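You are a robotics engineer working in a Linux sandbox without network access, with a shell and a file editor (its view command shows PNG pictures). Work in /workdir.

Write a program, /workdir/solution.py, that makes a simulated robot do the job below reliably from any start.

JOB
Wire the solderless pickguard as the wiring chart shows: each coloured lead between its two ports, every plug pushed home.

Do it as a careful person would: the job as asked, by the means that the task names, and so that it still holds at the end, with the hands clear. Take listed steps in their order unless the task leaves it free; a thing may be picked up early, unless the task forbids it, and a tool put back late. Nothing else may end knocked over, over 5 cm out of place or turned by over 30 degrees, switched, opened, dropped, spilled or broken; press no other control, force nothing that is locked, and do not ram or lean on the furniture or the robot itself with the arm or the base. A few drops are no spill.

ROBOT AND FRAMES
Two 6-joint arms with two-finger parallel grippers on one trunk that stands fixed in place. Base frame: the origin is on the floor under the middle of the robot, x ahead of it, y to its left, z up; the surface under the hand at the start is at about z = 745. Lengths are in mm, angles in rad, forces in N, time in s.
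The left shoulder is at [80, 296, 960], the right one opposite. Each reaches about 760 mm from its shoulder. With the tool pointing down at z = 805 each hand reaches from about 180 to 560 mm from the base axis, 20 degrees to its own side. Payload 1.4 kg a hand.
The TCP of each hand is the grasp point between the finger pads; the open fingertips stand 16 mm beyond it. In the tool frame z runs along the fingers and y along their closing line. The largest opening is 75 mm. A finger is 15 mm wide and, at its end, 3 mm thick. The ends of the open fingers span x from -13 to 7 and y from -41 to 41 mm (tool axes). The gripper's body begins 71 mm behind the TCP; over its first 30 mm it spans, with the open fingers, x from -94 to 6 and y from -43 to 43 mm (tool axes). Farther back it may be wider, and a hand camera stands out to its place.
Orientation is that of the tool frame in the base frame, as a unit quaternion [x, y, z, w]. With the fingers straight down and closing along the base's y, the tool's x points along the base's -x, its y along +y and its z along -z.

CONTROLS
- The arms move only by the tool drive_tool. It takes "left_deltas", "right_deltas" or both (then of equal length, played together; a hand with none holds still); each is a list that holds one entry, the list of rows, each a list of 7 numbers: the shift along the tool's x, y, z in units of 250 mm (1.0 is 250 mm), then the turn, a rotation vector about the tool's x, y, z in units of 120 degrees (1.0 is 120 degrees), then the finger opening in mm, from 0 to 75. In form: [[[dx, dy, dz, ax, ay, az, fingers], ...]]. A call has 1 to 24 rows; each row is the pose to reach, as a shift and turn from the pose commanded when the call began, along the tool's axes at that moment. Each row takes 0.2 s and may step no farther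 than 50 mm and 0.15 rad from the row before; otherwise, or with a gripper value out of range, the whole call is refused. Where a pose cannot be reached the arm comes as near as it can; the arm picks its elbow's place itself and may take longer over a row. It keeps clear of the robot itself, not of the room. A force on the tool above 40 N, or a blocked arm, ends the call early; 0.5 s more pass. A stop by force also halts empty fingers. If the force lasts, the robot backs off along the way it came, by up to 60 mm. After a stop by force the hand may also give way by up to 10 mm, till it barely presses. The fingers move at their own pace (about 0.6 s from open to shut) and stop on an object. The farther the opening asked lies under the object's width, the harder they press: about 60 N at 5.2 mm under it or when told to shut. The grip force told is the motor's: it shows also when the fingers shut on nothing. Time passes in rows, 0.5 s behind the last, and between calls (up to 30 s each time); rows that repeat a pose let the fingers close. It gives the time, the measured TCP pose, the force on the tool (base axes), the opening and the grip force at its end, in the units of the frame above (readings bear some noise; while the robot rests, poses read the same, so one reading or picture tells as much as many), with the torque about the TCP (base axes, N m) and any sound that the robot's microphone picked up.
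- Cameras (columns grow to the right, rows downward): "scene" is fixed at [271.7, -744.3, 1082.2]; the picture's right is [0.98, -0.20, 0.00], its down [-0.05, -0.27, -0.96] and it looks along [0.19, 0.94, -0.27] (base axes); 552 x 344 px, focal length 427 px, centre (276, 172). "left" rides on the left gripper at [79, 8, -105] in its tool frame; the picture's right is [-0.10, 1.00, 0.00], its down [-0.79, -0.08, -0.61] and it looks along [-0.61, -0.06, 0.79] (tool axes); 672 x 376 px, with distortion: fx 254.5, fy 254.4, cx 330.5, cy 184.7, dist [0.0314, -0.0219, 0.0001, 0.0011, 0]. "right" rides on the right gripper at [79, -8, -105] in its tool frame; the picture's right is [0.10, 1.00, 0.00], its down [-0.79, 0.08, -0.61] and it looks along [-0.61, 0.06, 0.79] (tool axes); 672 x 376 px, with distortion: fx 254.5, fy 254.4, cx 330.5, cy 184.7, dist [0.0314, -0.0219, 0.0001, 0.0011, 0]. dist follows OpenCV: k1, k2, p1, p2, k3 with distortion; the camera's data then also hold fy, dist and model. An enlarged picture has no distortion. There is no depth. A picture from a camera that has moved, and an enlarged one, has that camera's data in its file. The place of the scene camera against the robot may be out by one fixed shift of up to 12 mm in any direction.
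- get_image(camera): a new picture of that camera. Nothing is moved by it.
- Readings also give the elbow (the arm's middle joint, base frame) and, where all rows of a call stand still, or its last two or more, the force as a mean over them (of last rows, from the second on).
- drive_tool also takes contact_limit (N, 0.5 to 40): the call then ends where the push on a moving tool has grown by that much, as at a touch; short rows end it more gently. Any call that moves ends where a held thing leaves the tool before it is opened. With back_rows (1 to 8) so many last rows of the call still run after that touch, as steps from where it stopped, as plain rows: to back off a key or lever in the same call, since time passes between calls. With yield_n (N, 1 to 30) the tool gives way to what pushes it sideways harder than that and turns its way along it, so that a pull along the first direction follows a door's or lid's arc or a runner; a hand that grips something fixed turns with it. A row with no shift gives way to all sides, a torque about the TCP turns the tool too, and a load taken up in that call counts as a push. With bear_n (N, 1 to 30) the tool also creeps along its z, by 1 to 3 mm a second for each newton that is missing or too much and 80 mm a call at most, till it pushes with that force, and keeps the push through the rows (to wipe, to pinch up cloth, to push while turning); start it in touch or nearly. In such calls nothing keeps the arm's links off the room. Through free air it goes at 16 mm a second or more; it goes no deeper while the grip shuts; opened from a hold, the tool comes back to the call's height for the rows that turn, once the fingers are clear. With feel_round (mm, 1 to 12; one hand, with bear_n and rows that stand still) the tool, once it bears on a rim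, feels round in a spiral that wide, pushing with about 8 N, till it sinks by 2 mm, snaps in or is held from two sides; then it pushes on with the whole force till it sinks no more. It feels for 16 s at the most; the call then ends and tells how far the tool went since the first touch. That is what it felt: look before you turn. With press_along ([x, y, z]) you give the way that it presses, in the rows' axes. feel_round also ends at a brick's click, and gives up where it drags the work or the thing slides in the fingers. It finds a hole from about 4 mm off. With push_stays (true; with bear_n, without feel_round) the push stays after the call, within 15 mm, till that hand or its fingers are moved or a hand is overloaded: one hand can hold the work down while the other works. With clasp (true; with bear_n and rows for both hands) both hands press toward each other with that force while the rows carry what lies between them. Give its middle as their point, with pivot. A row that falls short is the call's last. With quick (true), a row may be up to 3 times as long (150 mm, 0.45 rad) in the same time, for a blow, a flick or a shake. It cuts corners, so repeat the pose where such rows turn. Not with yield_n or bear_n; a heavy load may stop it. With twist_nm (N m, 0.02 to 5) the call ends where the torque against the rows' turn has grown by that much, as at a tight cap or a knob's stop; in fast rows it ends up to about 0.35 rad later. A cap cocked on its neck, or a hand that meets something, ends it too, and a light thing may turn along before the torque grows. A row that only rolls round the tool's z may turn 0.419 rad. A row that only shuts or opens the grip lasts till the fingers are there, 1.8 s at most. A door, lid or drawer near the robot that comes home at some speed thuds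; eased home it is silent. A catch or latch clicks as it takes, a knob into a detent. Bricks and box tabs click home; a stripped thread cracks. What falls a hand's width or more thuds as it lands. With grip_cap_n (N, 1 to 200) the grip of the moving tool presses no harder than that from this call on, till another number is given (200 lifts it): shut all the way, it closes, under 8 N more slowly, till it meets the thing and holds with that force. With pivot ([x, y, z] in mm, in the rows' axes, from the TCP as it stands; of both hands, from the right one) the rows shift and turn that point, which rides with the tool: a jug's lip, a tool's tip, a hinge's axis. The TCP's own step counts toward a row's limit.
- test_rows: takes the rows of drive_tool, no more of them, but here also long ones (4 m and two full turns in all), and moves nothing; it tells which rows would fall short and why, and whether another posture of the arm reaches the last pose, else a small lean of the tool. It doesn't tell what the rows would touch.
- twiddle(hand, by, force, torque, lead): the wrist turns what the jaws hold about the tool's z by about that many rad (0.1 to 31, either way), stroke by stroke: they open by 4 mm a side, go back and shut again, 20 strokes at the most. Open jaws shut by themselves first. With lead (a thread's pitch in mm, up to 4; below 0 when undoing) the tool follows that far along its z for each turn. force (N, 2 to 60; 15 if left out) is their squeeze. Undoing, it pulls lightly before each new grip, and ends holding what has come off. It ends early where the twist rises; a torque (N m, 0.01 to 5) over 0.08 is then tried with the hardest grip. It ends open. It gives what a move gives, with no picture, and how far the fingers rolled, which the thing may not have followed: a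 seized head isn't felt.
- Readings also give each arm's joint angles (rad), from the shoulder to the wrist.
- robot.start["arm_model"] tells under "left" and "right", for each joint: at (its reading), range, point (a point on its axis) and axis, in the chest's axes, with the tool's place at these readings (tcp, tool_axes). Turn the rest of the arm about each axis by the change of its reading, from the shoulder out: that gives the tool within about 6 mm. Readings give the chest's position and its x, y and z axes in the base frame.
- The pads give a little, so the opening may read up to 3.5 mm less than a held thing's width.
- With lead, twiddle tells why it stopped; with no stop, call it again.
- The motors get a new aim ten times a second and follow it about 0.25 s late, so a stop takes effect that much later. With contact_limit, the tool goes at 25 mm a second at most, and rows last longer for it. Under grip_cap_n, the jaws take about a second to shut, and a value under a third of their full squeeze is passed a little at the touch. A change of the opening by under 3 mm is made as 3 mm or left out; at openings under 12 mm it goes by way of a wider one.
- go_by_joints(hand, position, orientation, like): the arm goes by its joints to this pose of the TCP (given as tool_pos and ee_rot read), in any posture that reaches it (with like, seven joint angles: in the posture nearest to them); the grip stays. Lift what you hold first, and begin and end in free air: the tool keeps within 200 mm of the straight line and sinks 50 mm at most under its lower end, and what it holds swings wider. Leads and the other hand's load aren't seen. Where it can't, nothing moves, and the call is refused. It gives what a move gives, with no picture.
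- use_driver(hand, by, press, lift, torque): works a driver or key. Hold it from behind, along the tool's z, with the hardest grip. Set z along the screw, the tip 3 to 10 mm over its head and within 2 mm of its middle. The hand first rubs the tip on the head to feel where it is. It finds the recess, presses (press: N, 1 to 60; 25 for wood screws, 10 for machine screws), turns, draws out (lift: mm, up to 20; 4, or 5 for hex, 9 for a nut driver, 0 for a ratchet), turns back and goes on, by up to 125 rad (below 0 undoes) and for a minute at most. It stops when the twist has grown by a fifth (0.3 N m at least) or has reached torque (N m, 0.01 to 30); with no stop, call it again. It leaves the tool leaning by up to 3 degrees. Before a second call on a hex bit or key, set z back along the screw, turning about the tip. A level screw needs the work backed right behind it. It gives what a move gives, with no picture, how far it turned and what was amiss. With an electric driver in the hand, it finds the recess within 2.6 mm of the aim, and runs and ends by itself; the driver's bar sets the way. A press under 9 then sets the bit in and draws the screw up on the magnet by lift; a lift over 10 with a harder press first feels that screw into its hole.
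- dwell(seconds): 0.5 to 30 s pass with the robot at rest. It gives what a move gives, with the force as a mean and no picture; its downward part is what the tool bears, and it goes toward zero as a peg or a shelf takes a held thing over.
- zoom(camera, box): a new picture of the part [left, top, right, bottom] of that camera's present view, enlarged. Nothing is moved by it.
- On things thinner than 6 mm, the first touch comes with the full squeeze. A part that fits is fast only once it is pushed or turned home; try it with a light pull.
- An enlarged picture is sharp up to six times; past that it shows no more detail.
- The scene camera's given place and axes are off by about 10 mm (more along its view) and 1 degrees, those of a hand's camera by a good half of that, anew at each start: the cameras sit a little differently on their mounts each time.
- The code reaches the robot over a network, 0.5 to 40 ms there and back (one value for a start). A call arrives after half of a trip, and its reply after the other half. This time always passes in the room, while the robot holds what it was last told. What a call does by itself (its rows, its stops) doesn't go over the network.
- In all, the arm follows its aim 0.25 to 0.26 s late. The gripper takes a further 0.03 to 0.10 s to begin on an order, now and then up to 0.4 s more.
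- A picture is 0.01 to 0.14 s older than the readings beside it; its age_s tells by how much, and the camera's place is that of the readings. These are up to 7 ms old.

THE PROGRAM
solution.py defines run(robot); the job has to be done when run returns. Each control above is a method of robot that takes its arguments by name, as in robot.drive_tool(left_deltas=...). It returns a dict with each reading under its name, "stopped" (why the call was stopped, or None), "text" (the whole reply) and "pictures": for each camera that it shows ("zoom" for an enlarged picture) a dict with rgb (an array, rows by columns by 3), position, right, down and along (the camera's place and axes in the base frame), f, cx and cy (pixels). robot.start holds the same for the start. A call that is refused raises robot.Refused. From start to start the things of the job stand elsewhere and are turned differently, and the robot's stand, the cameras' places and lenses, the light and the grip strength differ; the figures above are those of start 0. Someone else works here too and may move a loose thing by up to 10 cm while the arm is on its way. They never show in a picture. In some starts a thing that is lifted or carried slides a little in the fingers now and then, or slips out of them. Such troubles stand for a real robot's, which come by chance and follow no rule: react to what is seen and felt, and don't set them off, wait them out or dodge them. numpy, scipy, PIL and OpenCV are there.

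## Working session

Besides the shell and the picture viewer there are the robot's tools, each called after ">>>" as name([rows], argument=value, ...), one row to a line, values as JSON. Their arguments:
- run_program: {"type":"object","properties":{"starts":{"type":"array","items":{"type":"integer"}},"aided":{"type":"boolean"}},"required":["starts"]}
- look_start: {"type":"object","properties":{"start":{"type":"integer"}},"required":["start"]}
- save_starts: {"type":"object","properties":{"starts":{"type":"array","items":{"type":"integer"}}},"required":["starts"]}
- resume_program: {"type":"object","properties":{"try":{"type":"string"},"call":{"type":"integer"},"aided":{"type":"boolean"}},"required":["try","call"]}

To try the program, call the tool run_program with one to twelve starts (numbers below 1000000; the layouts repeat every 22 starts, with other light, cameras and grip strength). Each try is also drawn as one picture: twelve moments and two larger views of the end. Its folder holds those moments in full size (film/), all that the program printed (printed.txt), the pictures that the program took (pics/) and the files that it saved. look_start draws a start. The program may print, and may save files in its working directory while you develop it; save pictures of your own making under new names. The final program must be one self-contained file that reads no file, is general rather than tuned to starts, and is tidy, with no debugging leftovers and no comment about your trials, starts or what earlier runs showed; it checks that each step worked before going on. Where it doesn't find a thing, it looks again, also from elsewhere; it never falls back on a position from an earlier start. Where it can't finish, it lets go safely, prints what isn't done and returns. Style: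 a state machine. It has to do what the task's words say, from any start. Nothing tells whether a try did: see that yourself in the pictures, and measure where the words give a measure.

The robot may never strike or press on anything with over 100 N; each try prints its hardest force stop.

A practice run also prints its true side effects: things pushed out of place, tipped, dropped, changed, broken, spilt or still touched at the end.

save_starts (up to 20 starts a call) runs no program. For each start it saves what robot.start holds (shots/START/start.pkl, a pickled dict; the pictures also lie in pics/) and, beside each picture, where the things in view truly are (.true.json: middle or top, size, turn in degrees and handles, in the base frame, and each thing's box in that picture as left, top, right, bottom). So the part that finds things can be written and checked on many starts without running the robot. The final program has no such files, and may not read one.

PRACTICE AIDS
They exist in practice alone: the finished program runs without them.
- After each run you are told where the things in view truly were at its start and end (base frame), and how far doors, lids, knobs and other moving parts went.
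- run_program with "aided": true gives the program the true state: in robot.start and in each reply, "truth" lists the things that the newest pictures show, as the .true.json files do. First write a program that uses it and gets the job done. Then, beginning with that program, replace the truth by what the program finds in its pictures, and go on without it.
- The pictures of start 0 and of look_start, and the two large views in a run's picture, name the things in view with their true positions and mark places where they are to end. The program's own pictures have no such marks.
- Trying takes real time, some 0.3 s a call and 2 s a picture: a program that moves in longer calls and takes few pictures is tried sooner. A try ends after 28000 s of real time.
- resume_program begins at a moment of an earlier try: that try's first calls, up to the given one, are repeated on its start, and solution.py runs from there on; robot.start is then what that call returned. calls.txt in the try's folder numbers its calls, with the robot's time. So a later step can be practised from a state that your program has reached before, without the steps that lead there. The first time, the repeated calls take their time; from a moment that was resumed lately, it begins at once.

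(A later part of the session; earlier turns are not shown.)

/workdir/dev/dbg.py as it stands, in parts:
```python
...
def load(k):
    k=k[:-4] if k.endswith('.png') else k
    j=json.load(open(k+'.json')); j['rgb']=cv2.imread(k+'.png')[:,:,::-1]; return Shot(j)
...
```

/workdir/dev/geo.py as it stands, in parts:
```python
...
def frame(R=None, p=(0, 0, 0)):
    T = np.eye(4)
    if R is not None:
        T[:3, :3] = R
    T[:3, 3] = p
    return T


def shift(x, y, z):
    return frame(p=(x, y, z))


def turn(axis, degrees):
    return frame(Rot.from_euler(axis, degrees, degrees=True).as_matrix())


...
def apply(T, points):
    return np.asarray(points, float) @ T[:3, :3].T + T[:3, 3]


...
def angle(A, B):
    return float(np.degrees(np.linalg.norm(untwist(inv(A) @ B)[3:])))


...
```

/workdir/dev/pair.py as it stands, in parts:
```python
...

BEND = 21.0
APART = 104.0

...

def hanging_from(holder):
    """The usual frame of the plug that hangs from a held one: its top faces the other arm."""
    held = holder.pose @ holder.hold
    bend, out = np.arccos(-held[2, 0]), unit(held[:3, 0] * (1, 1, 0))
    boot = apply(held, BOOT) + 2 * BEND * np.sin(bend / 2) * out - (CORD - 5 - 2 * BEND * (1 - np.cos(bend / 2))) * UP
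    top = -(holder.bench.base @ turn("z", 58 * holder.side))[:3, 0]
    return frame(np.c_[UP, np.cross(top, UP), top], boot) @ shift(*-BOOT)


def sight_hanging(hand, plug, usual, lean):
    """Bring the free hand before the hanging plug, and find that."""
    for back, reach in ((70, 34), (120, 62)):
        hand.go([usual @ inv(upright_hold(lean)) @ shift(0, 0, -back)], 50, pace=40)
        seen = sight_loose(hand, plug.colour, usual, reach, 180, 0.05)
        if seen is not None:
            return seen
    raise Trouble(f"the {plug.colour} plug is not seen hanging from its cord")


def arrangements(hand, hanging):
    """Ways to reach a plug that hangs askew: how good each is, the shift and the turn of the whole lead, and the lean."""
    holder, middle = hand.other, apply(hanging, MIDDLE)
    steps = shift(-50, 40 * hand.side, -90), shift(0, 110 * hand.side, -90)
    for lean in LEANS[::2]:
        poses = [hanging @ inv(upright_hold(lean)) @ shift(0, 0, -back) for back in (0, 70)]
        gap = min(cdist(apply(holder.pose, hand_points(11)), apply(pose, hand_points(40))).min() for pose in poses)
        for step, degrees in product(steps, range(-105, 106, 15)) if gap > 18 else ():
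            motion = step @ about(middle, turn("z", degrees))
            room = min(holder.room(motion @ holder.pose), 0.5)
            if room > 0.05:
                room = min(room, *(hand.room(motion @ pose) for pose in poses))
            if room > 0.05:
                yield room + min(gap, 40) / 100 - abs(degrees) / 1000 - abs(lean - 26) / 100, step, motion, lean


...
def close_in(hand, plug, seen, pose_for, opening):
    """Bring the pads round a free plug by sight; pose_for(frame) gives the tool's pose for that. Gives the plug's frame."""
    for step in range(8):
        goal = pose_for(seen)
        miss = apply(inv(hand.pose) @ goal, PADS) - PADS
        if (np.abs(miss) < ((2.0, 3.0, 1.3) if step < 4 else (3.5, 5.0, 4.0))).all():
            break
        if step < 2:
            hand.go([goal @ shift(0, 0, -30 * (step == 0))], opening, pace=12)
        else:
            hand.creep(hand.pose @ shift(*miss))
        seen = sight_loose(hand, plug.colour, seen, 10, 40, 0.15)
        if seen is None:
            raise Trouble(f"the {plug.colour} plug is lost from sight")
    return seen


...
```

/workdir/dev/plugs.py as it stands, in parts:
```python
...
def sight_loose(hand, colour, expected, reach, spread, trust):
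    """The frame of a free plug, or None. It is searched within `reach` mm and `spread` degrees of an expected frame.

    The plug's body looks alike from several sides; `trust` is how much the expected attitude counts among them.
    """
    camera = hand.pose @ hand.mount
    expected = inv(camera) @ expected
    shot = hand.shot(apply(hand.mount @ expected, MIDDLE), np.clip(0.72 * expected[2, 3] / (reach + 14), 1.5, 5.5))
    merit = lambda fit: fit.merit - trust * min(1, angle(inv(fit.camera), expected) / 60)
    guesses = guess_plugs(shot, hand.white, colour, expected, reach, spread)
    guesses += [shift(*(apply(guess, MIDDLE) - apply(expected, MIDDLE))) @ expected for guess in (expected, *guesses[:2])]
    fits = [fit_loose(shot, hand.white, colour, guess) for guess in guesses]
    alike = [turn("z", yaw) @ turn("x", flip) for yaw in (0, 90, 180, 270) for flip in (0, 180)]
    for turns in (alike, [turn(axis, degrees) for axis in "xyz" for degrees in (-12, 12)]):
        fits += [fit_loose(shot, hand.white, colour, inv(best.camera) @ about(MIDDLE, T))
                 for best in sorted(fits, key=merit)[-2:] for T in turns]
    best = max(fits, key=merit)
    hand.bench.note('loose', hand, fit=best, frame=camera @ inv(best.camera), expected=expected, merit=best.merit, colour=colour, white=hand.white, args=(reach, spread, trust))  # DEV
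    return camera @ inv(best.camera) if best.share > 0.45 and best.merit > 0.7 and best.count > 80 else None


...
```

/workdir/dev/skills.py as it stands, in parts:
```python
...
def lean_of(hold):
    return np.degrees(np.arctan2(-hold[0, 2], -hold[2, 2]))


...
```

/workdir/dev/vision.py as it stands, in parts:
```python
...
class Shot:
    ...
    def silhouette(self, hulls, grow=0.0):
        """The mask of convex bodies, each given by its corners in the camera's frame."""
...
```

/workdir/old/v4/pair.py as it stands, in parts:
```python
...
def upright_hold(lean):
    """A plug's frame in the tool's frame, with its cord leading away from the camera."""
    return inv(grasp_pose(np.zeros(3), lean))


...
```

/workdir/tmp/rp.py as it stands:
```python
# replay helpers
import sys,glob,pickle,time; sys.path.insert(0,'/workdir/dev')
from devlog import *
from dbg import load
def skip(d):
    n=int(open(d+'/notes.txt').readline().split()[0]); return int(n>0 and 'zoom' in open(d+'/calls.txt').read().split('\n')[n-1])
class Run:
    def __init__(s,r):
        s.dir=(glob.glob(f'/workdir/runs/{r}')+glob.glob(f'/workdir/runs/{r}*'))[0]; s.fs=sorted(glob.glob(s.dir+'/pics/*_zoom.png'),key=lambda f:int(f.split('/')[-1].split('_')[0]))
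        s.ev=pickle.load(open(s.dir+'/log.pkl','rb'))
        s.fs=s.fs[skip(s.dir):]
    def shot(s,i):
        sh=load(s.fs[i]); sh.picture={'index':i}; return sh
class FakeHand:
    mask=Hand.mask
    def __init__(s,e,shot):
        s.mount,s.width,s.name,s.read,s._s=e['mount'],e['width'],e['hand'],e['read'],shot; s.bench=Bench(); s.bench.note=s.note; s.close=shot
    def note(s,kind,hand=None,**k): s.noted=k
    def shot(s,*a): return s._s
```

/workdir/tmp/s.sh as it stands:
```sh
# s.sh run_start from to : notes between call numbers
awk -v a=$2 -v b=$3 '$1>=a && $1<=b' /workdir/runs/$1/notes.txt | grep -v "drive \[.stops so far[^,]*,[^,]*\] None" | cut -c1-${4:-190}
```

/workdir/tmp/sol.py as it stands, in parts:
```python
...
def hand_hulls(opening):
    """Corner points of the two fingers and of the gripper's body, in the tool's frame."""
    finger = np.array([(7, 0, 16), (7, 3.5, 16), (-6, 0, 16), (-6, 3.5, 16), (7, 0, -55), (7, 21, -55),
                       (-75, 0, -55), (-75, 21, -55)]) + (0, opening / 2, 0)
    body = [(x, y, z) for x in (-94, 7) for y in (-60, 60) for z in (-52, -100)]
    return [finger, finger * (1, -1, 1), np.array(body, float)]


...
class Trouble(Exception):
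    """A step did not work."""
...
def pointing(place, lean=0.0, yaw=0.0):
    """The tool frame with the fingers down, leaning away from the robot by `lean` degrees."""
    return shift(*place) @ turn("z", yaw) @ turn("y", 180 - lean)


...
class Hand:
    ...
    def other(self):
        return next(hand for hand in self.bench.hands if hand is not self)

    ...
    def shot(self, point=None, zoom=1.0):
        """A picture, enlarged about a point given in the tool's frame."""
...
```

```bash
cd /workdir/tmp; cat > t2.py <<'E'
from tr import *
rows=[]
for d in sorted(glob.glob('/workdir/runs/030_*')):
    R=Run(d.split('/')[-1]); snaps=pickle.load(open(d+'/snaps.pkl','rb')); base=pickle.loads(snaps[max(snaps)])[0]['base']; hold={}
    for e in R.ev:
        if e['kind']=='held': hold[e['hand']]=e['hold']
        if e['kind']=='loose' and e['args'][0]==34:
            U=e['pose']@e['mount']@e['expected']; F=e['frame']; s=1 if e['hand']=='right' else -1  # holder side
            H=hold['left' if s>0 else 'right']
            pose = pointing((0, 0, 0), 78) @ turn("z", -78 * s * np.sign(H[0, 0]))
            back = -(turn("z", -58 * s) @ pose @ H)[:3, 0]
            heading = -s * np.clip(s * np.degrees(np.arctan2(back[1], back[0])), 0, 64)
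            held=base@shift(460,150*s,1320)@turn('z',heading)@pose@H
            if angle(U,F)<30 and F[2,3]>425:
                rows.append(np.r_[s,lean_of(H),heading*s,apply(inv(held),apply(F,BOOT)+125*UP)*(1,s,1)-BOOT,held[2,:3]*(1,s,1),np.degrees(np.arctan2(*-(base[:3,:3].T@F[:3,2])[1::-1]))*s])
rows=np.array(rows)
for s in(1,-1):
  for lo,hi in((0,14),(14,40)):
    r=rows[(rows[:,0]==s)&(rows[:,1]>lo)&(rows[:,1]<hi)]; print(len(r),r.mean(0),r.std(0))
E
python t2.py
```

```text
42 [  1.    11.85 -46.25  26.73   0.09 -22.48   0.16   0.96   0.25  46.38] [0.   0.87 0.85 2.92 2.56 2.84 0.   0.   0.   1.09]
0 [nan nan nan nan nan nan nan nan nan nan] [nan nan nan nan nan nan nan nan nan nan]
44 [ -1.    11.75 -46.16  25.7    2.11 -20.6    0.16   0.96   0.24  45.73] [0.   0.75 0.74 3.08 2.99 2.89 0.   0.   0.   0.97]
0 [nan nan nan nan nan nan nan nan nan nan] [nan nan nan nan nan nan nan nan nan nan]/workdir/tmp/t2.py:19: RuntimeWarning: Mean of empty slice.
  r=rows[(rows[:,0]==s)&(rows[:,1]>lo)&(rows[:,1]<hi)]; print(len(r),r.mean(0),r.std(0))
numpy/_core/_methods.py:136: RuntimeWarning: invalid value encountered in divide
  ret = um.true_divide(
numpy/_core/_methods.py:222: RuntimeWarning: Degrees of freedom <= 0 for slice
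  ret = _var(a, axis=axis, dtype=dtype, out=out, ddof=ddof,
numpy/_core/_methods.py:180: RuntimeWarning: invalid value encountered in divide
  arrmean = um.true_divide(arrmean, div, out=arrmean,
numpy/_core/_methods.py:211: RuntimeWarning: invalid value encountered in divide
  ret = um.true_divide(
```

```bash
cd /workdir/tmp; cat > t1.py <<'E'
from tr import *
import plugs
runs=[d.split('/')[-1] for d in sorted(glob.glob('/workdir/runs/030_*'))]+['027_start6','027_start13','026_start13']
for r in runs:
  R=Run(r)
  for e in R.ev:
    if e['kind']!='loose' or not e['pics']: continue
    if 'colour' not in e: continue
    s=R.shot(e['pics'][0]); hanging=e['frame'][2,3]>300; first=e['args'][0]>=34 if 'args' in e else (hanging and s.f/e['expected'][2,3]<5)
    odd=angle(inv(e['camera']),e['expected'])>25
    if not first or not(odd or e['colour'] in('white','black')): continue
    s.covered=s.silhouette([apply(inv(e['mount']),x) for x in hand_hulls(e['width'])],1.2*s.f/145)
    h=FakeHand(e,s); h.pose=e['pose']; h.white=e['white']; fits=[]
    old=fit_loose
    def spy(*a): f=old(*a); fits.append(f); return f
    plugs.fit_loose=spy
    plugs.sight_loose(h,e['colour'],e['pose']@e['mount']@e['expected'],34,180,.15); plugs.fit_loose=old
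    A=lambda f:angle(inv(f.camera),e['expected']); D=lambda f:(apply(inv(f.camera),MIDDLE)-apply(e['expected'],MIDDLE))[2]
    near=max([f for f in fits if A(f)<30 and abs(D(f))<25],key=lambda f:f.merit,default=None); far=max([f for f in fits if not(A(f)<30 and abs(D(f))<25)],key=lambda f:f.merit)
    print(r,e['pics'],e['colour'],'near',near and '%.2f a%.0f d%.0f'%(near.merit,A(near),D(near)),'far %.2f a%.0f d%.0f'%(far.merit,A(far),D(far)),'margin %.2f'%((near.merit if near else 0)-far.merit),flush=True)
E
python t1.py
```

```text
030_start10 [14] white near 0.83 a12 d6 far 0.76 a67 d15 margin 0.07
030_start10 [126] black near 1.03 a13 d7 far 0.89 a178 d5 margin 0.14
030_start11 [12] black near 1.12 a13 d4 far 1.07 a179 d5 margin 0.05
030_start11 [129] white near 0.80 a12 d7 far 0.70 a68 d15 margin 0.10
030_start12 [13] white near 0.87 a13 d3 far 0.75 a178 d8 margin 0.11
030_start12 [112] black near 1.08 a13 d7 far 0.96 a178 d5 margin 0.12
030_start14 [14] black near 1.00 a12 d8 far 0.92 a178 d8 margin 0.08
030_start14 [186] white near 0.97 a11 d-1 far 0.68 a169 d9 margin 0.29
030_start16 [13] white near 0.91 a11 d5 far 0.76 a177 d4 margin 0.15
030_start16 [104] black near 1.12 a13 d4 far 1.04 a177 d3 margin 0.08
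030_start17 [12] black near 1.16 a12 d5 far 1.10 a178 d5 margin 0.06
030_start17 [129] white near 0.84 a10 d2 far 0.81 a61 d3 margin 0.03
030_start17 [131] white near 0.80 a9 d2 far 0.82 a38 d62 margin -0.02
030_start18 [12] white near 0.80 a14 d10 far 0.66 a178 d10 margin 0.14
030_start18 [88] black near 1.13 a12 d7 far 1.05 a178 d7 margin 0.08
030_start2 [13] white near 0.87 a15 d3 far 0.83 a43 d70 margin 0.05
030_start2 [101] black near 1.09 a12 d3 far 1.02 a179 d3 margin 0.07
030_start20 [12] white near 0.85 a14 d5 far 0.77 a174 d7 margin 0.08
030_start20 [89] black near 1.13 a12 d8 far 1.06 a179 d7 margin 0.07
030_start21 [12] black near 1.01 a13 d5 far 0.96 a178 d4 margin 0.05
030_start21 [185] white near 0.89 a13 d3 far 0.76 a170 d62 margin 0.12
030_start6 [13] white near 0.83 a14 d8 far 0.78 a178 d73 margin 0.05
030_start6 [16] white near 0.82 a13 d7 far 0.68 a177 d5 margin 0.14
030_start6 [87] red near 0.13 a3 d-1 far 1.23 a83 d9 margin -1.11
030_start6 [93] red near 0.27 a10 d22 far 1.17 a110 d41 margin -0.90
030_start6 [95] red near 0.12 a16 d-3 far 1.07 a111 d37 margin -0.95
030_start6 [97] red near 0.09 a0 d0 far 1.04 a52 d19 margin -0.95
030_start6 [99] red near 0.17 a5 d1 far 0.96 a161 d56 margin -0.79
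030_start6 [101] red near 0.44 a26 d4 far 1.11 a107 d31 margin -0.67
030_start6 [103] red near 0.09 a0 d0 far 0.99 a51 d21 margin -0.90
030_start9 [12] black near 1.01 a12 d4 far 0.96 a178 d3 margin 0.05
030_start9 [134] white near 0.90 a12 d1 far 0.77 a179 d0 margin 0.14
027_start6 [16] red near 0.63 a9 d16 far 1.19 a81 d6 margin -0.57
027_start6 [26] red near 0.10 a3 d-0 far 1.18 a81 d16 margin -1.08
027_start6 [38] red near 0.70 a21 d14 far 1.14 a72 d17 margin -0.44
027_start6 [41] red near 0.62 a16 d10 far 1.20 a84 d-4 margin -0.59
027_start13 [27] purple near 0.81 a27 d6 far 0.93 a56 d7 margin -0.12
027_start13 [30] purple near 0.91 a26 d4 far 0.93 a39 d-3 margin -0.02
027_start13 [33] purple near 0.32 a12 d2 far 0.49 a56 d34 margin -0.17
027_start13 [34] purple near 0.27 a12 d8 far 0.71 a70 d-49 margin -0.44
027_start13 [37] purple near 1.02 a12 d17 far 1.07 a50 d28 margin -0.05Traceback (most recent call last):
  File "/workdir/tmp/t1.py", line 5, in <module>
    R=Run(r)
  File "/workdir/tmp/rp.py", line 10, in __init__
    s.ev=pickle.load(open(s.dir+'/log.pkl','rb'))
                     ~~~~^^^^^^^^^^^^^^^^^^^^^^^
FileNotFoundError: [Errno 2] No such file or directory: '/workdir/runs/026_start13/log.pkl'
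```

```bash
cd /workdir; python - <<'E'
p='dev/pair.py'; s=open(p).read()
old=s[s.index('def hanging_from(holder):'):s.index('def arrangements(')]
s=s.replace(old,'''def hanging_from(holder):
    """The usual frame of the plug that hangs from a held one: its top faces the other arm."""
    boot = apply(holder.pose @ holder.hold, BOOT + (26, 0, -21)) - (CORD - 22) * UP
    top = -(holder.bench.base @ turn("z", 46 * holder.side))[:3, 0]
    return frame(np.c_[UP, np.cross(top, UP), top], boot) @ shift(*-BOOT)


def sight_hanging(hand, plug, usual, lean):
    """Bring the free hand before the hanging plug, and find that. A lead that lay loose may hang in any way."""
    trust = 0.2 if hand.other.square and plug.facing < 0 else 0.05
    for back, reach in ((70, 34), (120, 62)):
        hand.go([usual @ inv(upright_hold(lean)) @ shift(0, 0, -back)], 50, pace=40)
        seen = sight_loose(hand, plug.colour, usual, reach, 180, trust)
        if seen is not None:
            return seen
    raise Trouble(f"the {plug.colour} plug is not seen hanging from its cord")


''')
s=s.replace("BEND = 21.0\n","")
s=s.replace("seen = sight_loose(hand, plug.colour, seen, 10, 40, 0.15)","seen = sight_loose(hand, plug.colour, seen, 10, 40, 0.2)")
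open(p,'w').write(s)
p='dev/plugs.py'; s=open(p).read()
s=s.replace('''    The plug's body looks alike from several sides; `trust` is how much the expected attitude counts among them.''','''    The plug's body looks alike from several sides; `trust` is how much the expected attitude and distance count.''')
s=s.replace('''    merit = lambda fit: fit.merit - trust * min(1, angle(inv(fit.camera), expected) / 60)
''','''    merit = lambda fit: fit.merit - trust * min(1, angle(inv(fit.camera), expected) / 60) \\
        - trust * ((inv(fit.camera) - expected)[2, 3] / 60) ** 2
''')
s=s.replace("if best.share > 0.45 and best.merit > 0.7 and best.count > 80 else None","if best.share > 0.45 and merit(best) + trust > 0.7 and best.count > 80 else None")
open(p,'w').write(s)
E
cd tmp; ./s.sh 030_start6 212 275 200 | grep -v "  fix\|  line"; cat > t3.py <<'E'
from tr import *
for r in sys.argv[1:]:
    R=Run(r); snaps=pickle.load(open(R.dir+'/snaps.pkl','rb')); base=pickle.loads(snaps[max(snaps)])[0]['base']
    for e in R.ev:
        if e['kind']=='loose' and e['colour'] in('red','purple') and e['frame'][2,3]>300:
            F=inv(base)@e['frame']; print(r,e['n'],e['pics'],e['hand'],F[:3,3],'x',F[:3,0],'y',F[:3,1],'z',F[:3,2])
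E
python t3.py 030_start6 027_start6; RUN=030 GAMMA=.8 python mo.py 3 .8 1 6:87,93,95,97,99,101
```

```text
212 t280.8 r     loose  [-11.26  50.15 346.34] up [-30.21 -39.88] yaw 129 share 0.85 228 [89] merit 1.31 off 1 deg [-0.17  0.17 -0.17]
214 t282.6 r     loose  [-11.57  50.35 346.44] up [-30.12 -40.02] yaw 130 share 0.89 222 [90] merit 1.26 off 0 deg [0.06 0.22 0.31]
216 t285.3 r     loose  [-10.91  49.96 346.32] up [-30.11 -39.96] yaw 129 share 0.88 239 [91] merit 1.25 off 1 deg [-0.21 -0.43 -0.61]
218 t287.3 r     held [ 4.83  0.   18.7 ] lean 28.0 a -0.2 t 0.5 score 3.43 [92]
223 t297.1 ===== CATCH red ['SELECTOR B', 'BRIDGE'] real 527 cpu 35
226 t304.2 l     loose  [  54.58 -159.97  477.86] up [-45.27 -15.57] yaw -91 share 0.69 246 [93] merit 1.17 off 110 deg [25.43  6.61 39.82]
226 t304.2 !!!!! TROUBLE the red plug hangs out of reach
227 t304.2 SCENE 94
227 t304.2 ===== RECOVER red ['SELECTOR B', 'BRIDGE'] real 554 cpu 40
232 t317.8 ===== LIFT red ['SELECTOR B', 'BRIDGE'] real 565 cpu 40
232 t317.8 ===== CATCH red ['SELECTOR B', 'BRIDGE'] real 565 cpu 40
235 t322.4 l     loose  [  53.97 -164.15  434.33] up [-37.9   20.81] yaw -117 share 0.67 192 [95] merit 1.07 off 111 deg [23.05  5.11 39.46]
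235 t322.4 !!!!! TROUBLE the red plug hangs out of reach
236 t322.4 SCENE 96
236 t322.4 ===== RECOVER red ['SELECTOR B', 'BRIDGE'] real 582 cpu 45
241 t336.3 ===== LIFT red ['SELECTOR B', 'BRIDGE'] real 590 cpu 45
241 t336.3 ===== CATCH red ['SELECTOR B', 'BRIDGE'] real 590 cpu 45
245 t346.8 l     loose  [  79.78 -210.05  482.04] up [-3.26 40.  ] yaw 102 share 0.69 173 [97] merit 1.04 off 52 deg [26.47 32.96 21.62]
245 t346.8 !!!!! TROUBLE the red plug hangs out of reach
246 t346.8 SCENE 98
246 t346.8 ===== RECOVER red ['SELECTOR B', 'BRIDGE'] real 620 cpu 50
251 t360.6 ===== LIFT red ['SELECTOR B', 'BRIDGE'] real 629 cpu 50
251 t360.6 ===== CATCH red ['SELECTOR B', 'BRIDGE'] real 629 cpu 50
255 t370.9 l     loose  [  65.44 -163.37  440.23] up [-10.41 -56.16] yaw 171 share 0.51 284 [99] merit 0.96 off 161 deg [33.94 -1.29 45.39]
255 t370.9 !!!!! TROUBLE the red plug hangs out of reach
256 t370.9 SCENE 100
256 t370.9 ===== RECOVER red ['SELECTOR B', 'BRIDGE'] real 656 cpu 53
261 t383.0 ===== LIFT red ['SELECTOR B', 'BRIDGE'] real 666 cpu 53
261 t383.0 ===== CATCH red ['SELECTOR B', 'BRIDGE'] real 666 cpu 53
264 t387.7 l     loose  [  56.5  -152.97  470.95] up [-44.98  -2.57] yaw -103 share 0.68 248 [101] merit 1.11 off 107 deg [31.39  3.21 30.6 ]
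264 t387.7 !!!!! TROUBLE the red plug hangs out of reach
265 t387.7 SCENE 102
265 t387.7 ===== RECOVER red ['SELECTOR B', 'BRIDGE'] real 686 cpu 59
270 t401.9 ===== LIFT red ['SELECTOR B', 'BRIDGE'] real 695 cpu 59
270 t401.9 ===== CATCH red ['SELECTOR B', 'BRIDGE'] real 695 cpu 59
274 t412.3 l     loose  [  80.28 -209.91  441.93] up [-4.26 40.44] yaw 100 share 0.63 203 [103] merit 0.99 off 51 deg [24.67 31.41 23.18]
274 t412.3 !!!!! TROUBLE the red plug hangs out of reach
275 t412.3 SCENE 104
275 t412.3 END real 723 cpu 64
030_start6 207 [87] right [ 458.87  126.5  1181.92] x [-0.81  0.25  0.53] y [-0.56 -0.59 -0.58] z [ 0.17 -0.77  0.62]
030_start6 210 [88] right [ 412.11   84.59 1087.18] x [-0.59  0.71  0.39] y [-0.62 -0.08 -0.78] z [-0.52 -0.7   0.49]
030_start6 212 [89] right [ 412.13   84.39 1087.4 ] x [-0.59  0.71  0.38] y [-0.61 -0.09 -0.78] z [-0.52 -0.7   0.49]
030_start6 214 [90] right [ 411.82   84.59 1087.5 ] x [-0.6   0.7   0.38] y [-0.61 -0.09 -0.79] z [-0.52 -0.7   0.49]
030_start6 216 [91] right [ 412.47   84.21 1087.38] x [-0.59  0.71  0.4 ] y [-0.62 -0.08 -0.78] z [-0.52 -0.7   0.49]
030_start6 226 [93] left [ 480.06 -125.05 1218.92] x [-0.   -0.89  0.46] y [-0.62  0.36  0.7 ] z [-0.79 -0.28 -0.55]
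030_start6 235 [95] left [ 479.5  -129.25 1175.38] x [-0.45 -0.89 -0.03] y [-0.59  0.28  0.75] z [-0.67  0.36 -0.66]
030_start6 245 [97] left [ 505.76 -174.88 1223.09] x [-0.16  0.7   0.7 ] y [0.99 0.16 0.06] z [-0.06  0.7  -0.71]
030_start6 255 [99] left [ 490.96 -128.35 1181.29] x [-0.92  0.13 -0.38] y [ 0.36 -0.14 -0.92] z [-0.17 -0.98  0.08]
030_start6 264 [101] left [ 481.92 -118.04 1212.01] x [-0.2  -0.92  0.33] y [-0.59  0.38  0.71] z [-0.78 -0.05 -0.62]
030_start6 274 [103] left [ 506.26 -174.74 1182.99] x [-0.13  0.69  0.71] y [0.99 0.15 0.04] z [-0.08  0.71 -0.7 ]
027_start6 33 [16] right [ 456.08  116.82 1183.35] x [-0.81  0.26  0.52] y [-0.57 -0.55 -0.61] z [ 0.13 -0.79  0.59]
027_start6 36 [17] right [ 411.82   79.57 1088.24] x [-0.74  0.56  0.37] y [-0.57 -0.23 -0.79] z [-0.36 -0.8   0.48]
027_start6 38 [18] right [ 411.59   79.29 1088.92] x [-0.75  0.55  0.37] y [-0.56 -0.23 -0.79] z [-0.35 -0.8   0.48]
027_start6 40 [19] right [ 411.65   79.89 1089.44] x [-0.75  0.56  0.37] y [-0.56 -0.23 -0.8 ] z [-0.36 -0.8   0.48]
027_start6 42 [20] right [ 412.32   83.25 1089.06] x [-0.72  0.57  0.4 ] y [-0.58 -0.18 -0.79] z [-0.38 -0.8   0.46]
027_start6 44 [21] right [ 410.07   86.37 1089.15] x [-0.84 -0.    0.54] y [-0.51 -0.28 -0.81] z [ 0.15 -0.96  0.23]
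027_start6 46 [22] right [ 413.44   86.5  1088.52] x [-0.71  0.58  0.4 ] y [-0.58 -0.17 -0.8 ] z [-0.4  -0.79  0.46]
027_start6 48 [23] right [ 399.27  116.63 1087.22] x [-0.5   0.61  0.61] y [-0.76  0.02 -0.65] z [-0.41 -0.79  0.45]
027_start6 58 [26] right [ 467.13  131.64 1147.17] x [-0.8   0.29  0.53] y [-0.59 -0.58 -0.57] z [ 0.14 -0.76  0.63]
027_start6 61 [27] right [ 411.97   89.71 1047.69] x [-0.74  0.57  0.36] y [-0.56 -0.22 -0.8 ] z [-0.38 -0.79  0.48]
027_start6 63 [28] right [ 412.36   90.17 1050.13] x [-0.74  0.57  0.37] y [-0.56 -0.21 -0.8 ] z [-0.38 -0.8   0.47]
027_start6 65 [29] right [ 409.34   95.32 1049.7 ] x [-0.84  0.05  0.54] y [-0.54 -0.24 -0.81] z [ 0.08 -0.97  0.23]
027_start6 67 [30] right [ 413.56   96.16 1048.89] x [-0.7   0.59  0.4 ] y [-0.58 -0.16 -0.8 ] z [-0.41 -0.79  0.45]
027_start6 69 [31] right [ 404.08  118.21 1047.16] x [-0.26  0.92  0.3 ] y [-0.66  0.06 -0.75] z [-0.71 -0.39  0.59]
027_start6 71 [32] right [ 398.71  125.92 1055.03] x [-0.51  0.67  0.54] y [-0.67  0.09 -0.74] z [-0.54 -0.74  0.4 ]
027_start6 73 [33] right [ 394.95  134.79 1062.58] x [-0.45  0.66  0.6 ] y [-0.65  0.22 -0.73] z [-0.61 -0.71  0.34]
027_start6 75 [34] right [ 388.9   145.56 1068.56] x [-0.41  0.65  0.64] y [-0.67  0.26 -0.7 ] z [-0.62 -0.71  0.33]
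027_start6 77 [35] right [ 380.7   157.02 1074.94] x [-0.36  0.65  0.67] y [-0.7   0.28 -0.65] z [-0.61 -0.7   0.36]
027_start6 88 [38] right [ 479.8   196.71 1186.17] x [-0.81  0.45  0.37] y [-0.49 -0.18 -0.85] z [-0.32 -0.87  0.37]
027_start6 98 [41] right [ 459.83  109.81 1137.64] x [-0.92  0.1   0.37] y [-0.38 -0.42 -0.83] z [ 0.07 -0.9   0.42]
027_start6 101 [42] right [ 419.94   79.06 1046.96] x [-0.78  0.51  0.36] y [-0.52 -0.2  -0.83] z [-0.36 -0.83  0.42]
027_start6 103 [43] right [ 418.59   79.1  1047.05] x [-0.78  0.51  0.36] y [-0.52 -0.21 -0.83] z [-0.34 -0.84  0.42]
027_start6 105 [44] right [ 418.4    79.77 1047.28] x [-0.78  0.52  0.35] y [-0.52 -0.22 -0.83] z [-0.35 -0.83  0.44]
027_start6 107 [45] right [ 409.89  104.42 1044.84] x [-0.22  0.88  0.42] y [-0.66  0.18 -0.73] z [-0.71 -0.44  0.54]
027_start6 109 [46] right [ 404.92  114.23 1051.21] x [-0.57  0.64  0.51] y [-0.62  0.07 -0.78] z [-0.54 -0.76  0.36]
027_start6 111 [47] right [ 401.53  121.22 1053.48] x [-0.52  0.65  0.55] y [-0.64  0.12 -0.76] z [-0.56 -0.75  0.35]
027_start6 113 [48] right [ 396.92  129.92 1058.21] x [-0.49  0.65  0.58] y [-0.64  0.18 -0.75] z [-0.59 -0.74  0.32]
027_start6 115 [49] right [ 390.85  139.12 1063.17] x [-0.45  0.65  0.61] y [-0.67  0.21 -0.72] z [-0.59 -0.73  0.34]
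027_start6 117 [50] right [ 385.35  148.27 1069.83] x [-0.4   0.62  0.67] y [-0.69  0.27 -0.67] z [-0.6  -0.73  0.32]
```

View /workdir/tmp/m.png

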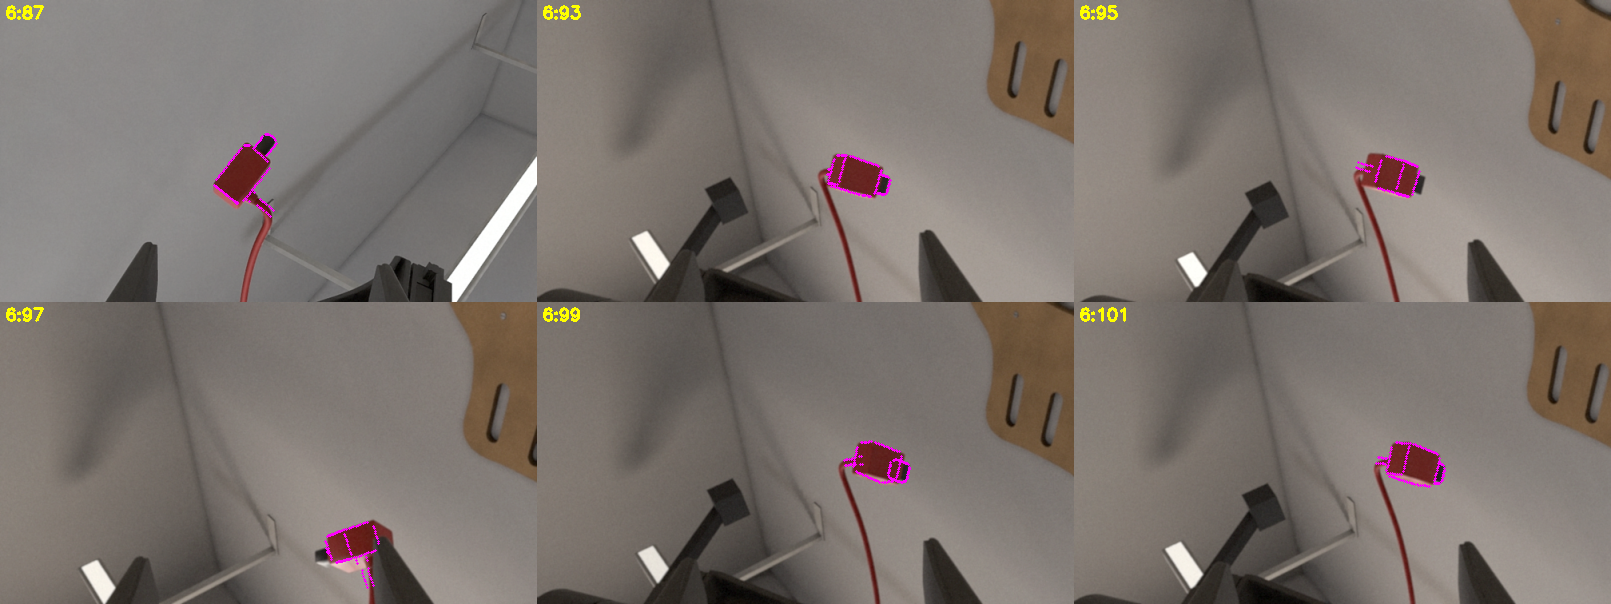

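```bash
cd /workdir; ls; wc -l dev/*.py; cat solution.py; cat dev/head.txt
```

```text
dev
old
pics
runs
shots
solution.py
start0
tmp
   124 dev/bench.py
    18 dev/dbg.py
    77 dev/devlog.py
   131 dev/geo.py
   250 dev/hand.py
   274 dev/machine.py
   192 dev/model.py
   189 dev/pair.py
   131 dev/plan.py
   164 dev/plugs.py
   221 dev/skills.py
   151 dev/vision.py
    64 dev/xp.py
  1986 total
import sys; sys.path.insert(0,'/workdir/dev')
from devlog import *
def hook(kind,job,state):
    if kind=='trouble':
        scene(job,(0,0,200),1.0)
        if sum(job.setbacks.values())>=6: raise StopIteration
def run(robot): launch(robot,hook)
"""Wire the solderless pickguard as its chart shows.

The hand cameras find the board, and fix each hand's true pose against it. One hand draws a plug
from the rack and lifts the lead; the other catches the hanging plug. Both plugs are then lined up
by sight and pushed home, one after the other. At the end every plug is looked at once more.
"""
```

```bash
cd /workdir; cat dev/machine.py
```

```text
from plan import *

# ---------------------------------------------------------------------------
# The state machine
# ---------------------------------------------------------------------------

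State = Enum("State", "CALIBRATE LOCATE SURVEY CHOOSE TAKE FETCH LIFT CATCH LOWER SEAT WALK PRESS CHECK RECOVER FINISH DONE")
MAX_SETBACKS, MAX_PRESSES = 8, 2
BOARD_LOOKOUTS = ((320, 125, 975), (390, 105, 1000), (260, 105, 1000), (330, 230, 1000))
RACK_LOOKOUTS = ((-45, 190, 220), (-90, 150, 220), (-20, 230, 220))
PLUG_LOOKOUTS = ((-90, 280, 190), (-140, 150, 220), (0, 220, 190), (-60, 60, 190))


class Job:
    """Each state is the method of its name, and returns the next state."""

    def __init__(self, robot):
        self.robot, self.bench = robot, Bench()
        self.hands = self.bench.hands = [Hand(robot, name, self.bench) for name in ("left", "right")]
        self.planner, self.setbacks = None, Counter()
        self.colour, self.targets, self.first, self.pivot = None, {}, None, None

    def run(self):
        state = State.CALIBRATE
        while state is not State.DONE:
            self.bench.note('state', job=self, state=state)  # DEV
            try:
                state = getattr(self, state.name.lower())()
            except (Trouble, self.robot.Refused) as trouble:
                print(f"{state.name}: {trouble}")
                self.bench.note('trouble', job=self, trouble=trouble)  # DEV
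                self.setbacks[self.colour] += 1
                state = State.RECOVER if self.setbacks[self.colour] < MAX_SETBACKS + 3 else State.FINISH

    @property
    def lead(self):
        return [plug for plug in self.bench.plugs if plug.colour == self.colour]

    @property
    def holders(self):
        return [hand for hand in self.hands if hand.plug]

    def wired(self, colour):
        return {plug.hole for plug in self.bench.plugs if plug.colour == colour} == set(CHART[colour])

    def taken_ports(self):
        return frozenset(plug.hole for plug in self.bench.plugs if plug.colour != self.colour and plug.hole in PORTS)

    def choose_ports(self):
        """Choose the port for each hand. A plug whose partner is on its way stays where it is."""
        staying = {plug.hole: 0 for plug in self.lead if plug.hole in PORTS and self.holders}
        options = [staying if staying and not hand.plug else self.planner.ports_for(hand) for hand in self.hands]
        self.targets = dict(zip(self.hands, self.planner.first_ports(self.colour, self.taken_ports(), *options)))

    def lean_for(self, hand):
        return self.planner.lean[hand, self.targets[hand]] or CATCH_LEAN

    def calibrate(self):
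        """Find how each camera sits on its gripper."""
        waiting = self.hands
        for lean in (20, 45, 5):
            go_together({hand: [self.bench.base @ pointing((290, 330 * hand.side, 990), lean)] for hand in waiting}, pace=40)
            waiting = [hand for hand in waiting if not hand.calibrate()]
            if not waiting:
                break
        return State.LOCATE

    def locate(self):
        """Find the board."""
        for x, y, z in BOARD_LOOKOUTS:
            go_together({hand: [self.bench.base @ pointing((x, y * hand.side, z), 5)] for hand in self.hands}, pace=40)
            fits = {hand: find_board(hand.mask(hand.shot(), 3), self.bench) for hand in self.hands}
            poses = {hand: fit.camera @ inv(hand.mount) for hand, fit in fits.items() if fit}
            boards = [hand.read @ inv(pose) for hand, pose in poses.items()]
            if boards:
                board = blend(boards[0], boards[-1], 0.5)
                self.bench.base = inv(shift(*board[:3, 3]) @ turn("z", np.arctan2(board[1, 0], board[0, 0]) / DEGREE))
                for hand, pose in poses.items():
                    self.bench.note('board', hand, fit=fits[hand])  # DEV
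                    hand.learn(pose)
                return State.SURVEY
        raise Trouble("the pickguard is not seen")

    def survey(self):
        """Find which lead belongs to which row of the racks."""
        for x, y, z in RACK_LOOKOUTS:
            go_together({hand: [pointing((x, y * hand.side, z), 5)] for hand in self.hands}, pace=40)
            for hand in self.hands:
                hand.fix()
                hand.white = white_of(hand)
            colours = read_racks(self.hands)
            if colours:
                self.bench.plugs = [Plug(colour, 1 if x < 0 else -1, f"rack {x:+d} {y:+d}")
                                    for colour, y in zip(colours, RACK_ROWS) for x in RACK_ENDS]
                self.planner = Planner(self.bench)
                return State.CHOOSE
        raise Trouble("the leads are not seen")

    def choose(self):
        """Choose the next lead, and what it needs."""
        todo = [colour for colour in self.planner.order() if self.setbacks[colour] < MAX_SETBACKS]
        proud = {plug.colour for plug in self.bench.plugs if plug.proud and plug.presses < MAX_PRESSES}
        self.colour = next((colour for colour in todo if not self.wired(colour) or colour in proud), None)
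        if self.colour is None:
            return State.CHECK
        if all(plug.hole in PORTS for plug in self.lead):
            return State.PRESS if self.wired(self.colour) else State.WALK
        self.choose_ports()
        return State.TAKE

    def take(self):
        """Draw one plug of the lead out of its hole."""
        plug = min(self.lead, key=lambda plug: (plug.hole is None, plug.facing < 0))
        if plug.hole is None:
            return State.FETCH
        place = HOLES[plug.hole]
        self.pivot = place * (-0.9, 1, 1) + BOOT[2] * UP if plug.hole in RACK_HOLES else None
        lean, hand = self.planner.nearest_hand(place)
        if not grasp(hand, plug, max(lean, self.lean_for(hand))):
            return State.TAKE
        draw(hand)
        return State.LIFT

    def fetch(self):
        """Search for a lead with both plugs loose, first on the side of its rack, and pick one plug up."""
        skip = self.setbacks[self.colour] % len(PLUG_LOOKOUTS)
        for x, y, z in PLUG_LOOKOUTS[skip:] + PLUG_LOOKOUTS[:skip]:
            for hand in self.hands[::1 if self.lead[0].row > 0 else -1]:
                lookout = pointing((x, y * hand.side, z), 5)
                if hand.room(lookout) < 0.05:
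                    continue
                travel(hand, lookout, 75)
                found = loose_plugs(hand, self.colour)
                grasps = [(*option, lying) for lying in found for option in top_grasps(self.hands, lying)]
                if grasps:
                    _, hand, pose, lying = min(grasps, key=lambda option: option[0])
                    self.pivot = next((apply(other, BOOT) for other in found if other is not lying), None)
                    pick_up(hand, self.lead[0], lying, pose)
                    return State.LIFT
        raise Trouble(f"no plug of the {self.colour} lead is seen where it can be gripped")

    def lift(self):
        """Lift the held plug till the other one hangs from it."""
        holder, pivot, self.pivot = self.holders[0], self.pivot, None
        self.bench.partner(holder.plug).hole = None
        lift_clear(holder, pivot)
        return State.CATCH

    def catch(self):
        """Grip the hanging plug with the free hand. A plug in a makeshift hold is then let hang in its turn."""
        holder = self.holders[0]
        catcher = holder.other
        present(holder, self.setbacks[self.colour])
        catch(catcher, self.bench.partner(holder.plug), self.lean_for(catcher))
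        part_hands(holder, catcher)
        if holder.square:
            return State.LOWER
        holder.go_base([pointing((450, 135 * holder.side, 1110), 50, -15 * holder.side)])
        withdraw(holder)
        return State.CATCH

    def lower(self):
        """Bring both plugs down. The slack will lie on the side of the hand that goes second."""
        self.choose_ports()
        ports, final = self.targets, set(self.targets.values()) == set(CHART[self.colour])
        self.first = max(self.hands, key=lambda hand: (in_line(ports[hand.other], ports[hand]),
                                                       (hand.side == outward(self.colour)) != final))
        bring_down(self.first, ports[self.first])
        return State.SEAT

    def seat(self):
        """Push one held plug home."""
        hand = self.first if self.first.plug else self.first.other
        port, way = self.targets[hand], ()
        if not hand.other.plug:
            rest(hand.other)
            hand.fix()
            if hand is self.first:
                way = detours(self.colour, (hand.pose @ hand.hold)[:3, 3], port, self.bench.partner(hand.plug).hole)
        with self.planner.reaching(hand, port):
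            carry(hand, port, way)
            insert(hand, port)
        leave(hand)
        return State.SEAT if self.holders else State.CHOOSE

    def walk(self):
        """Draw out a plug that stands in a port for the time being, to move it on."""
        ports = tuple(plug.hole for plug in self.lead)
        walks = self.planner.walks(CHART[self.colour], self.taken_ports())
        if ports not in walks or not self.taken_ports().isdisjoint(CHART[self.colour]):
            raise Trouble(f"the ports of the {self.colour} lead are taken or out of reach")
        plug, goal = next((plug, goal) for plug, goal in zip(self.lead, walks[ports][1]) if plug.hole != goal)
        lean, self.first = self.planner.mover(plug.hole, goal)
        self.targets[self.first] = goal
        for place in detours(self.colour, HOLES[plug.hole], goal, self.bench.partner(plug).hole):
            lean = max(lean, least_lean(self.first, place - 30 * UP) or 0)
        with self.planner.reaching(self.first, plug.hole):
            if not grasp(self.first, plug, lean):
                return State.CHOOSE
        draw(self.first)
        return State.SEAT

    def press(self):
        """Push home a plug that stands proud of its port."""
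        plug = next(plug for plug in self.lead if plug.proud and plug.presses < MAX_PRESSES)
        plug.presses, plug.proud = plug.presses + 1, False
        lean, hand = self.planner.nearest_hand(HOLES[plug.hole])
        if grasp(hand, plug, lean):
            press(hand, hand.force[2], NOSE)
            leave(hand)
        return State.CHOOSE

    def check(self):
        """Look whether every plug is well down in its port, from close by where that is in doubt."""
        seated = [plug for plug in self.bench.plugs if plug.hole in PORTS and self.wired(plug.colour)]
        for plug in [plug for side in (1, -1) for plug in doubtful(self.planner, seated, side)]:
            lean, hand = self.planner.nearest_hand(HOLES[plug.hole])
            standing = inspect(hand, plug, lean)
            plug.proud = standing is not None and standing[2, 3] > PORT_TOP + 0.5
        amiss = [plug for plug in seated if plug.hole is None or plug.proud and plug.presses < MAX_PRESSES]
        self.setbacks.update(plug.colour for plug in amiss)
        return State.CHOOSE if any(self.setbacks[plug.colour] < MAX_SETBACKS for plug in amiss) else State.FINISH

    def recover(self):
        """Find out what the hands still hold, and go on from there."""
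        if self.setbacks[None] >= MAX_SETBACKS:
            return State.FINISH
        if self.planner is None:
            return State.LOCATE
        for hand in self.hands:
            hand.grip(hand.opening)
            if hand.width < 7 or hand.plug and hand.plug.hole:
                let_go(hand)
        for hand in self.holders:
            partner = self.bench.partner(hand.plug)
            if not hand.square and (hand.other.plug or partner.hole in PORTS):
                let_go(hand)
        for hand in self.hands:
            if not hand.plug:
                withdraw(hand)
        if self.setbacks[self.colour] >= MAX_SETBACKS:
            self.put_away()
        if len(self.holders) != 1:
            return State.LOWER if self.holders else State.CHOOSE
        self.first = self.holders[0]
        if self.bench.partner(self.first.plug).hole not in PORTS:
            return State.LIFT
        self.first.rise(np.clip(PORT_TOP + 45 - self.first.pose[2, 3], 0, 25), pace=8)
        self.choose_ports()
        return State.SEAT

    def put_away(self):
        """Give up the lead in hand."""
        for hand in self.holders:
            if hand.other.plug:
                withdraw(hand)
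            else:
                lay_down(hand)

    def finish(self):
        """Clear the hands, and tell what is not done."""
        for step in (self.put_away, *(partial(withdraw, hand) for hand in self.hands)):
            try:
                step()
            except (Trouble, self.robot.Refused) as trouble:
                print(f"FINISH: {trouble}")
        undone = [f"the {colour} lead is not wired" for colour in CHART if not self.wired(colour)]
        undone += [f"the {plug.colour} plug in {plug.hole} may not be home" for plug in self.bench.plugs if plug.proud]
        print("Not done: " + "; ".join(undone) + "." if undone else "All leads are wired and pushed home.")
        return State.DONE


def run(robot):
    Job(robot).run()
```

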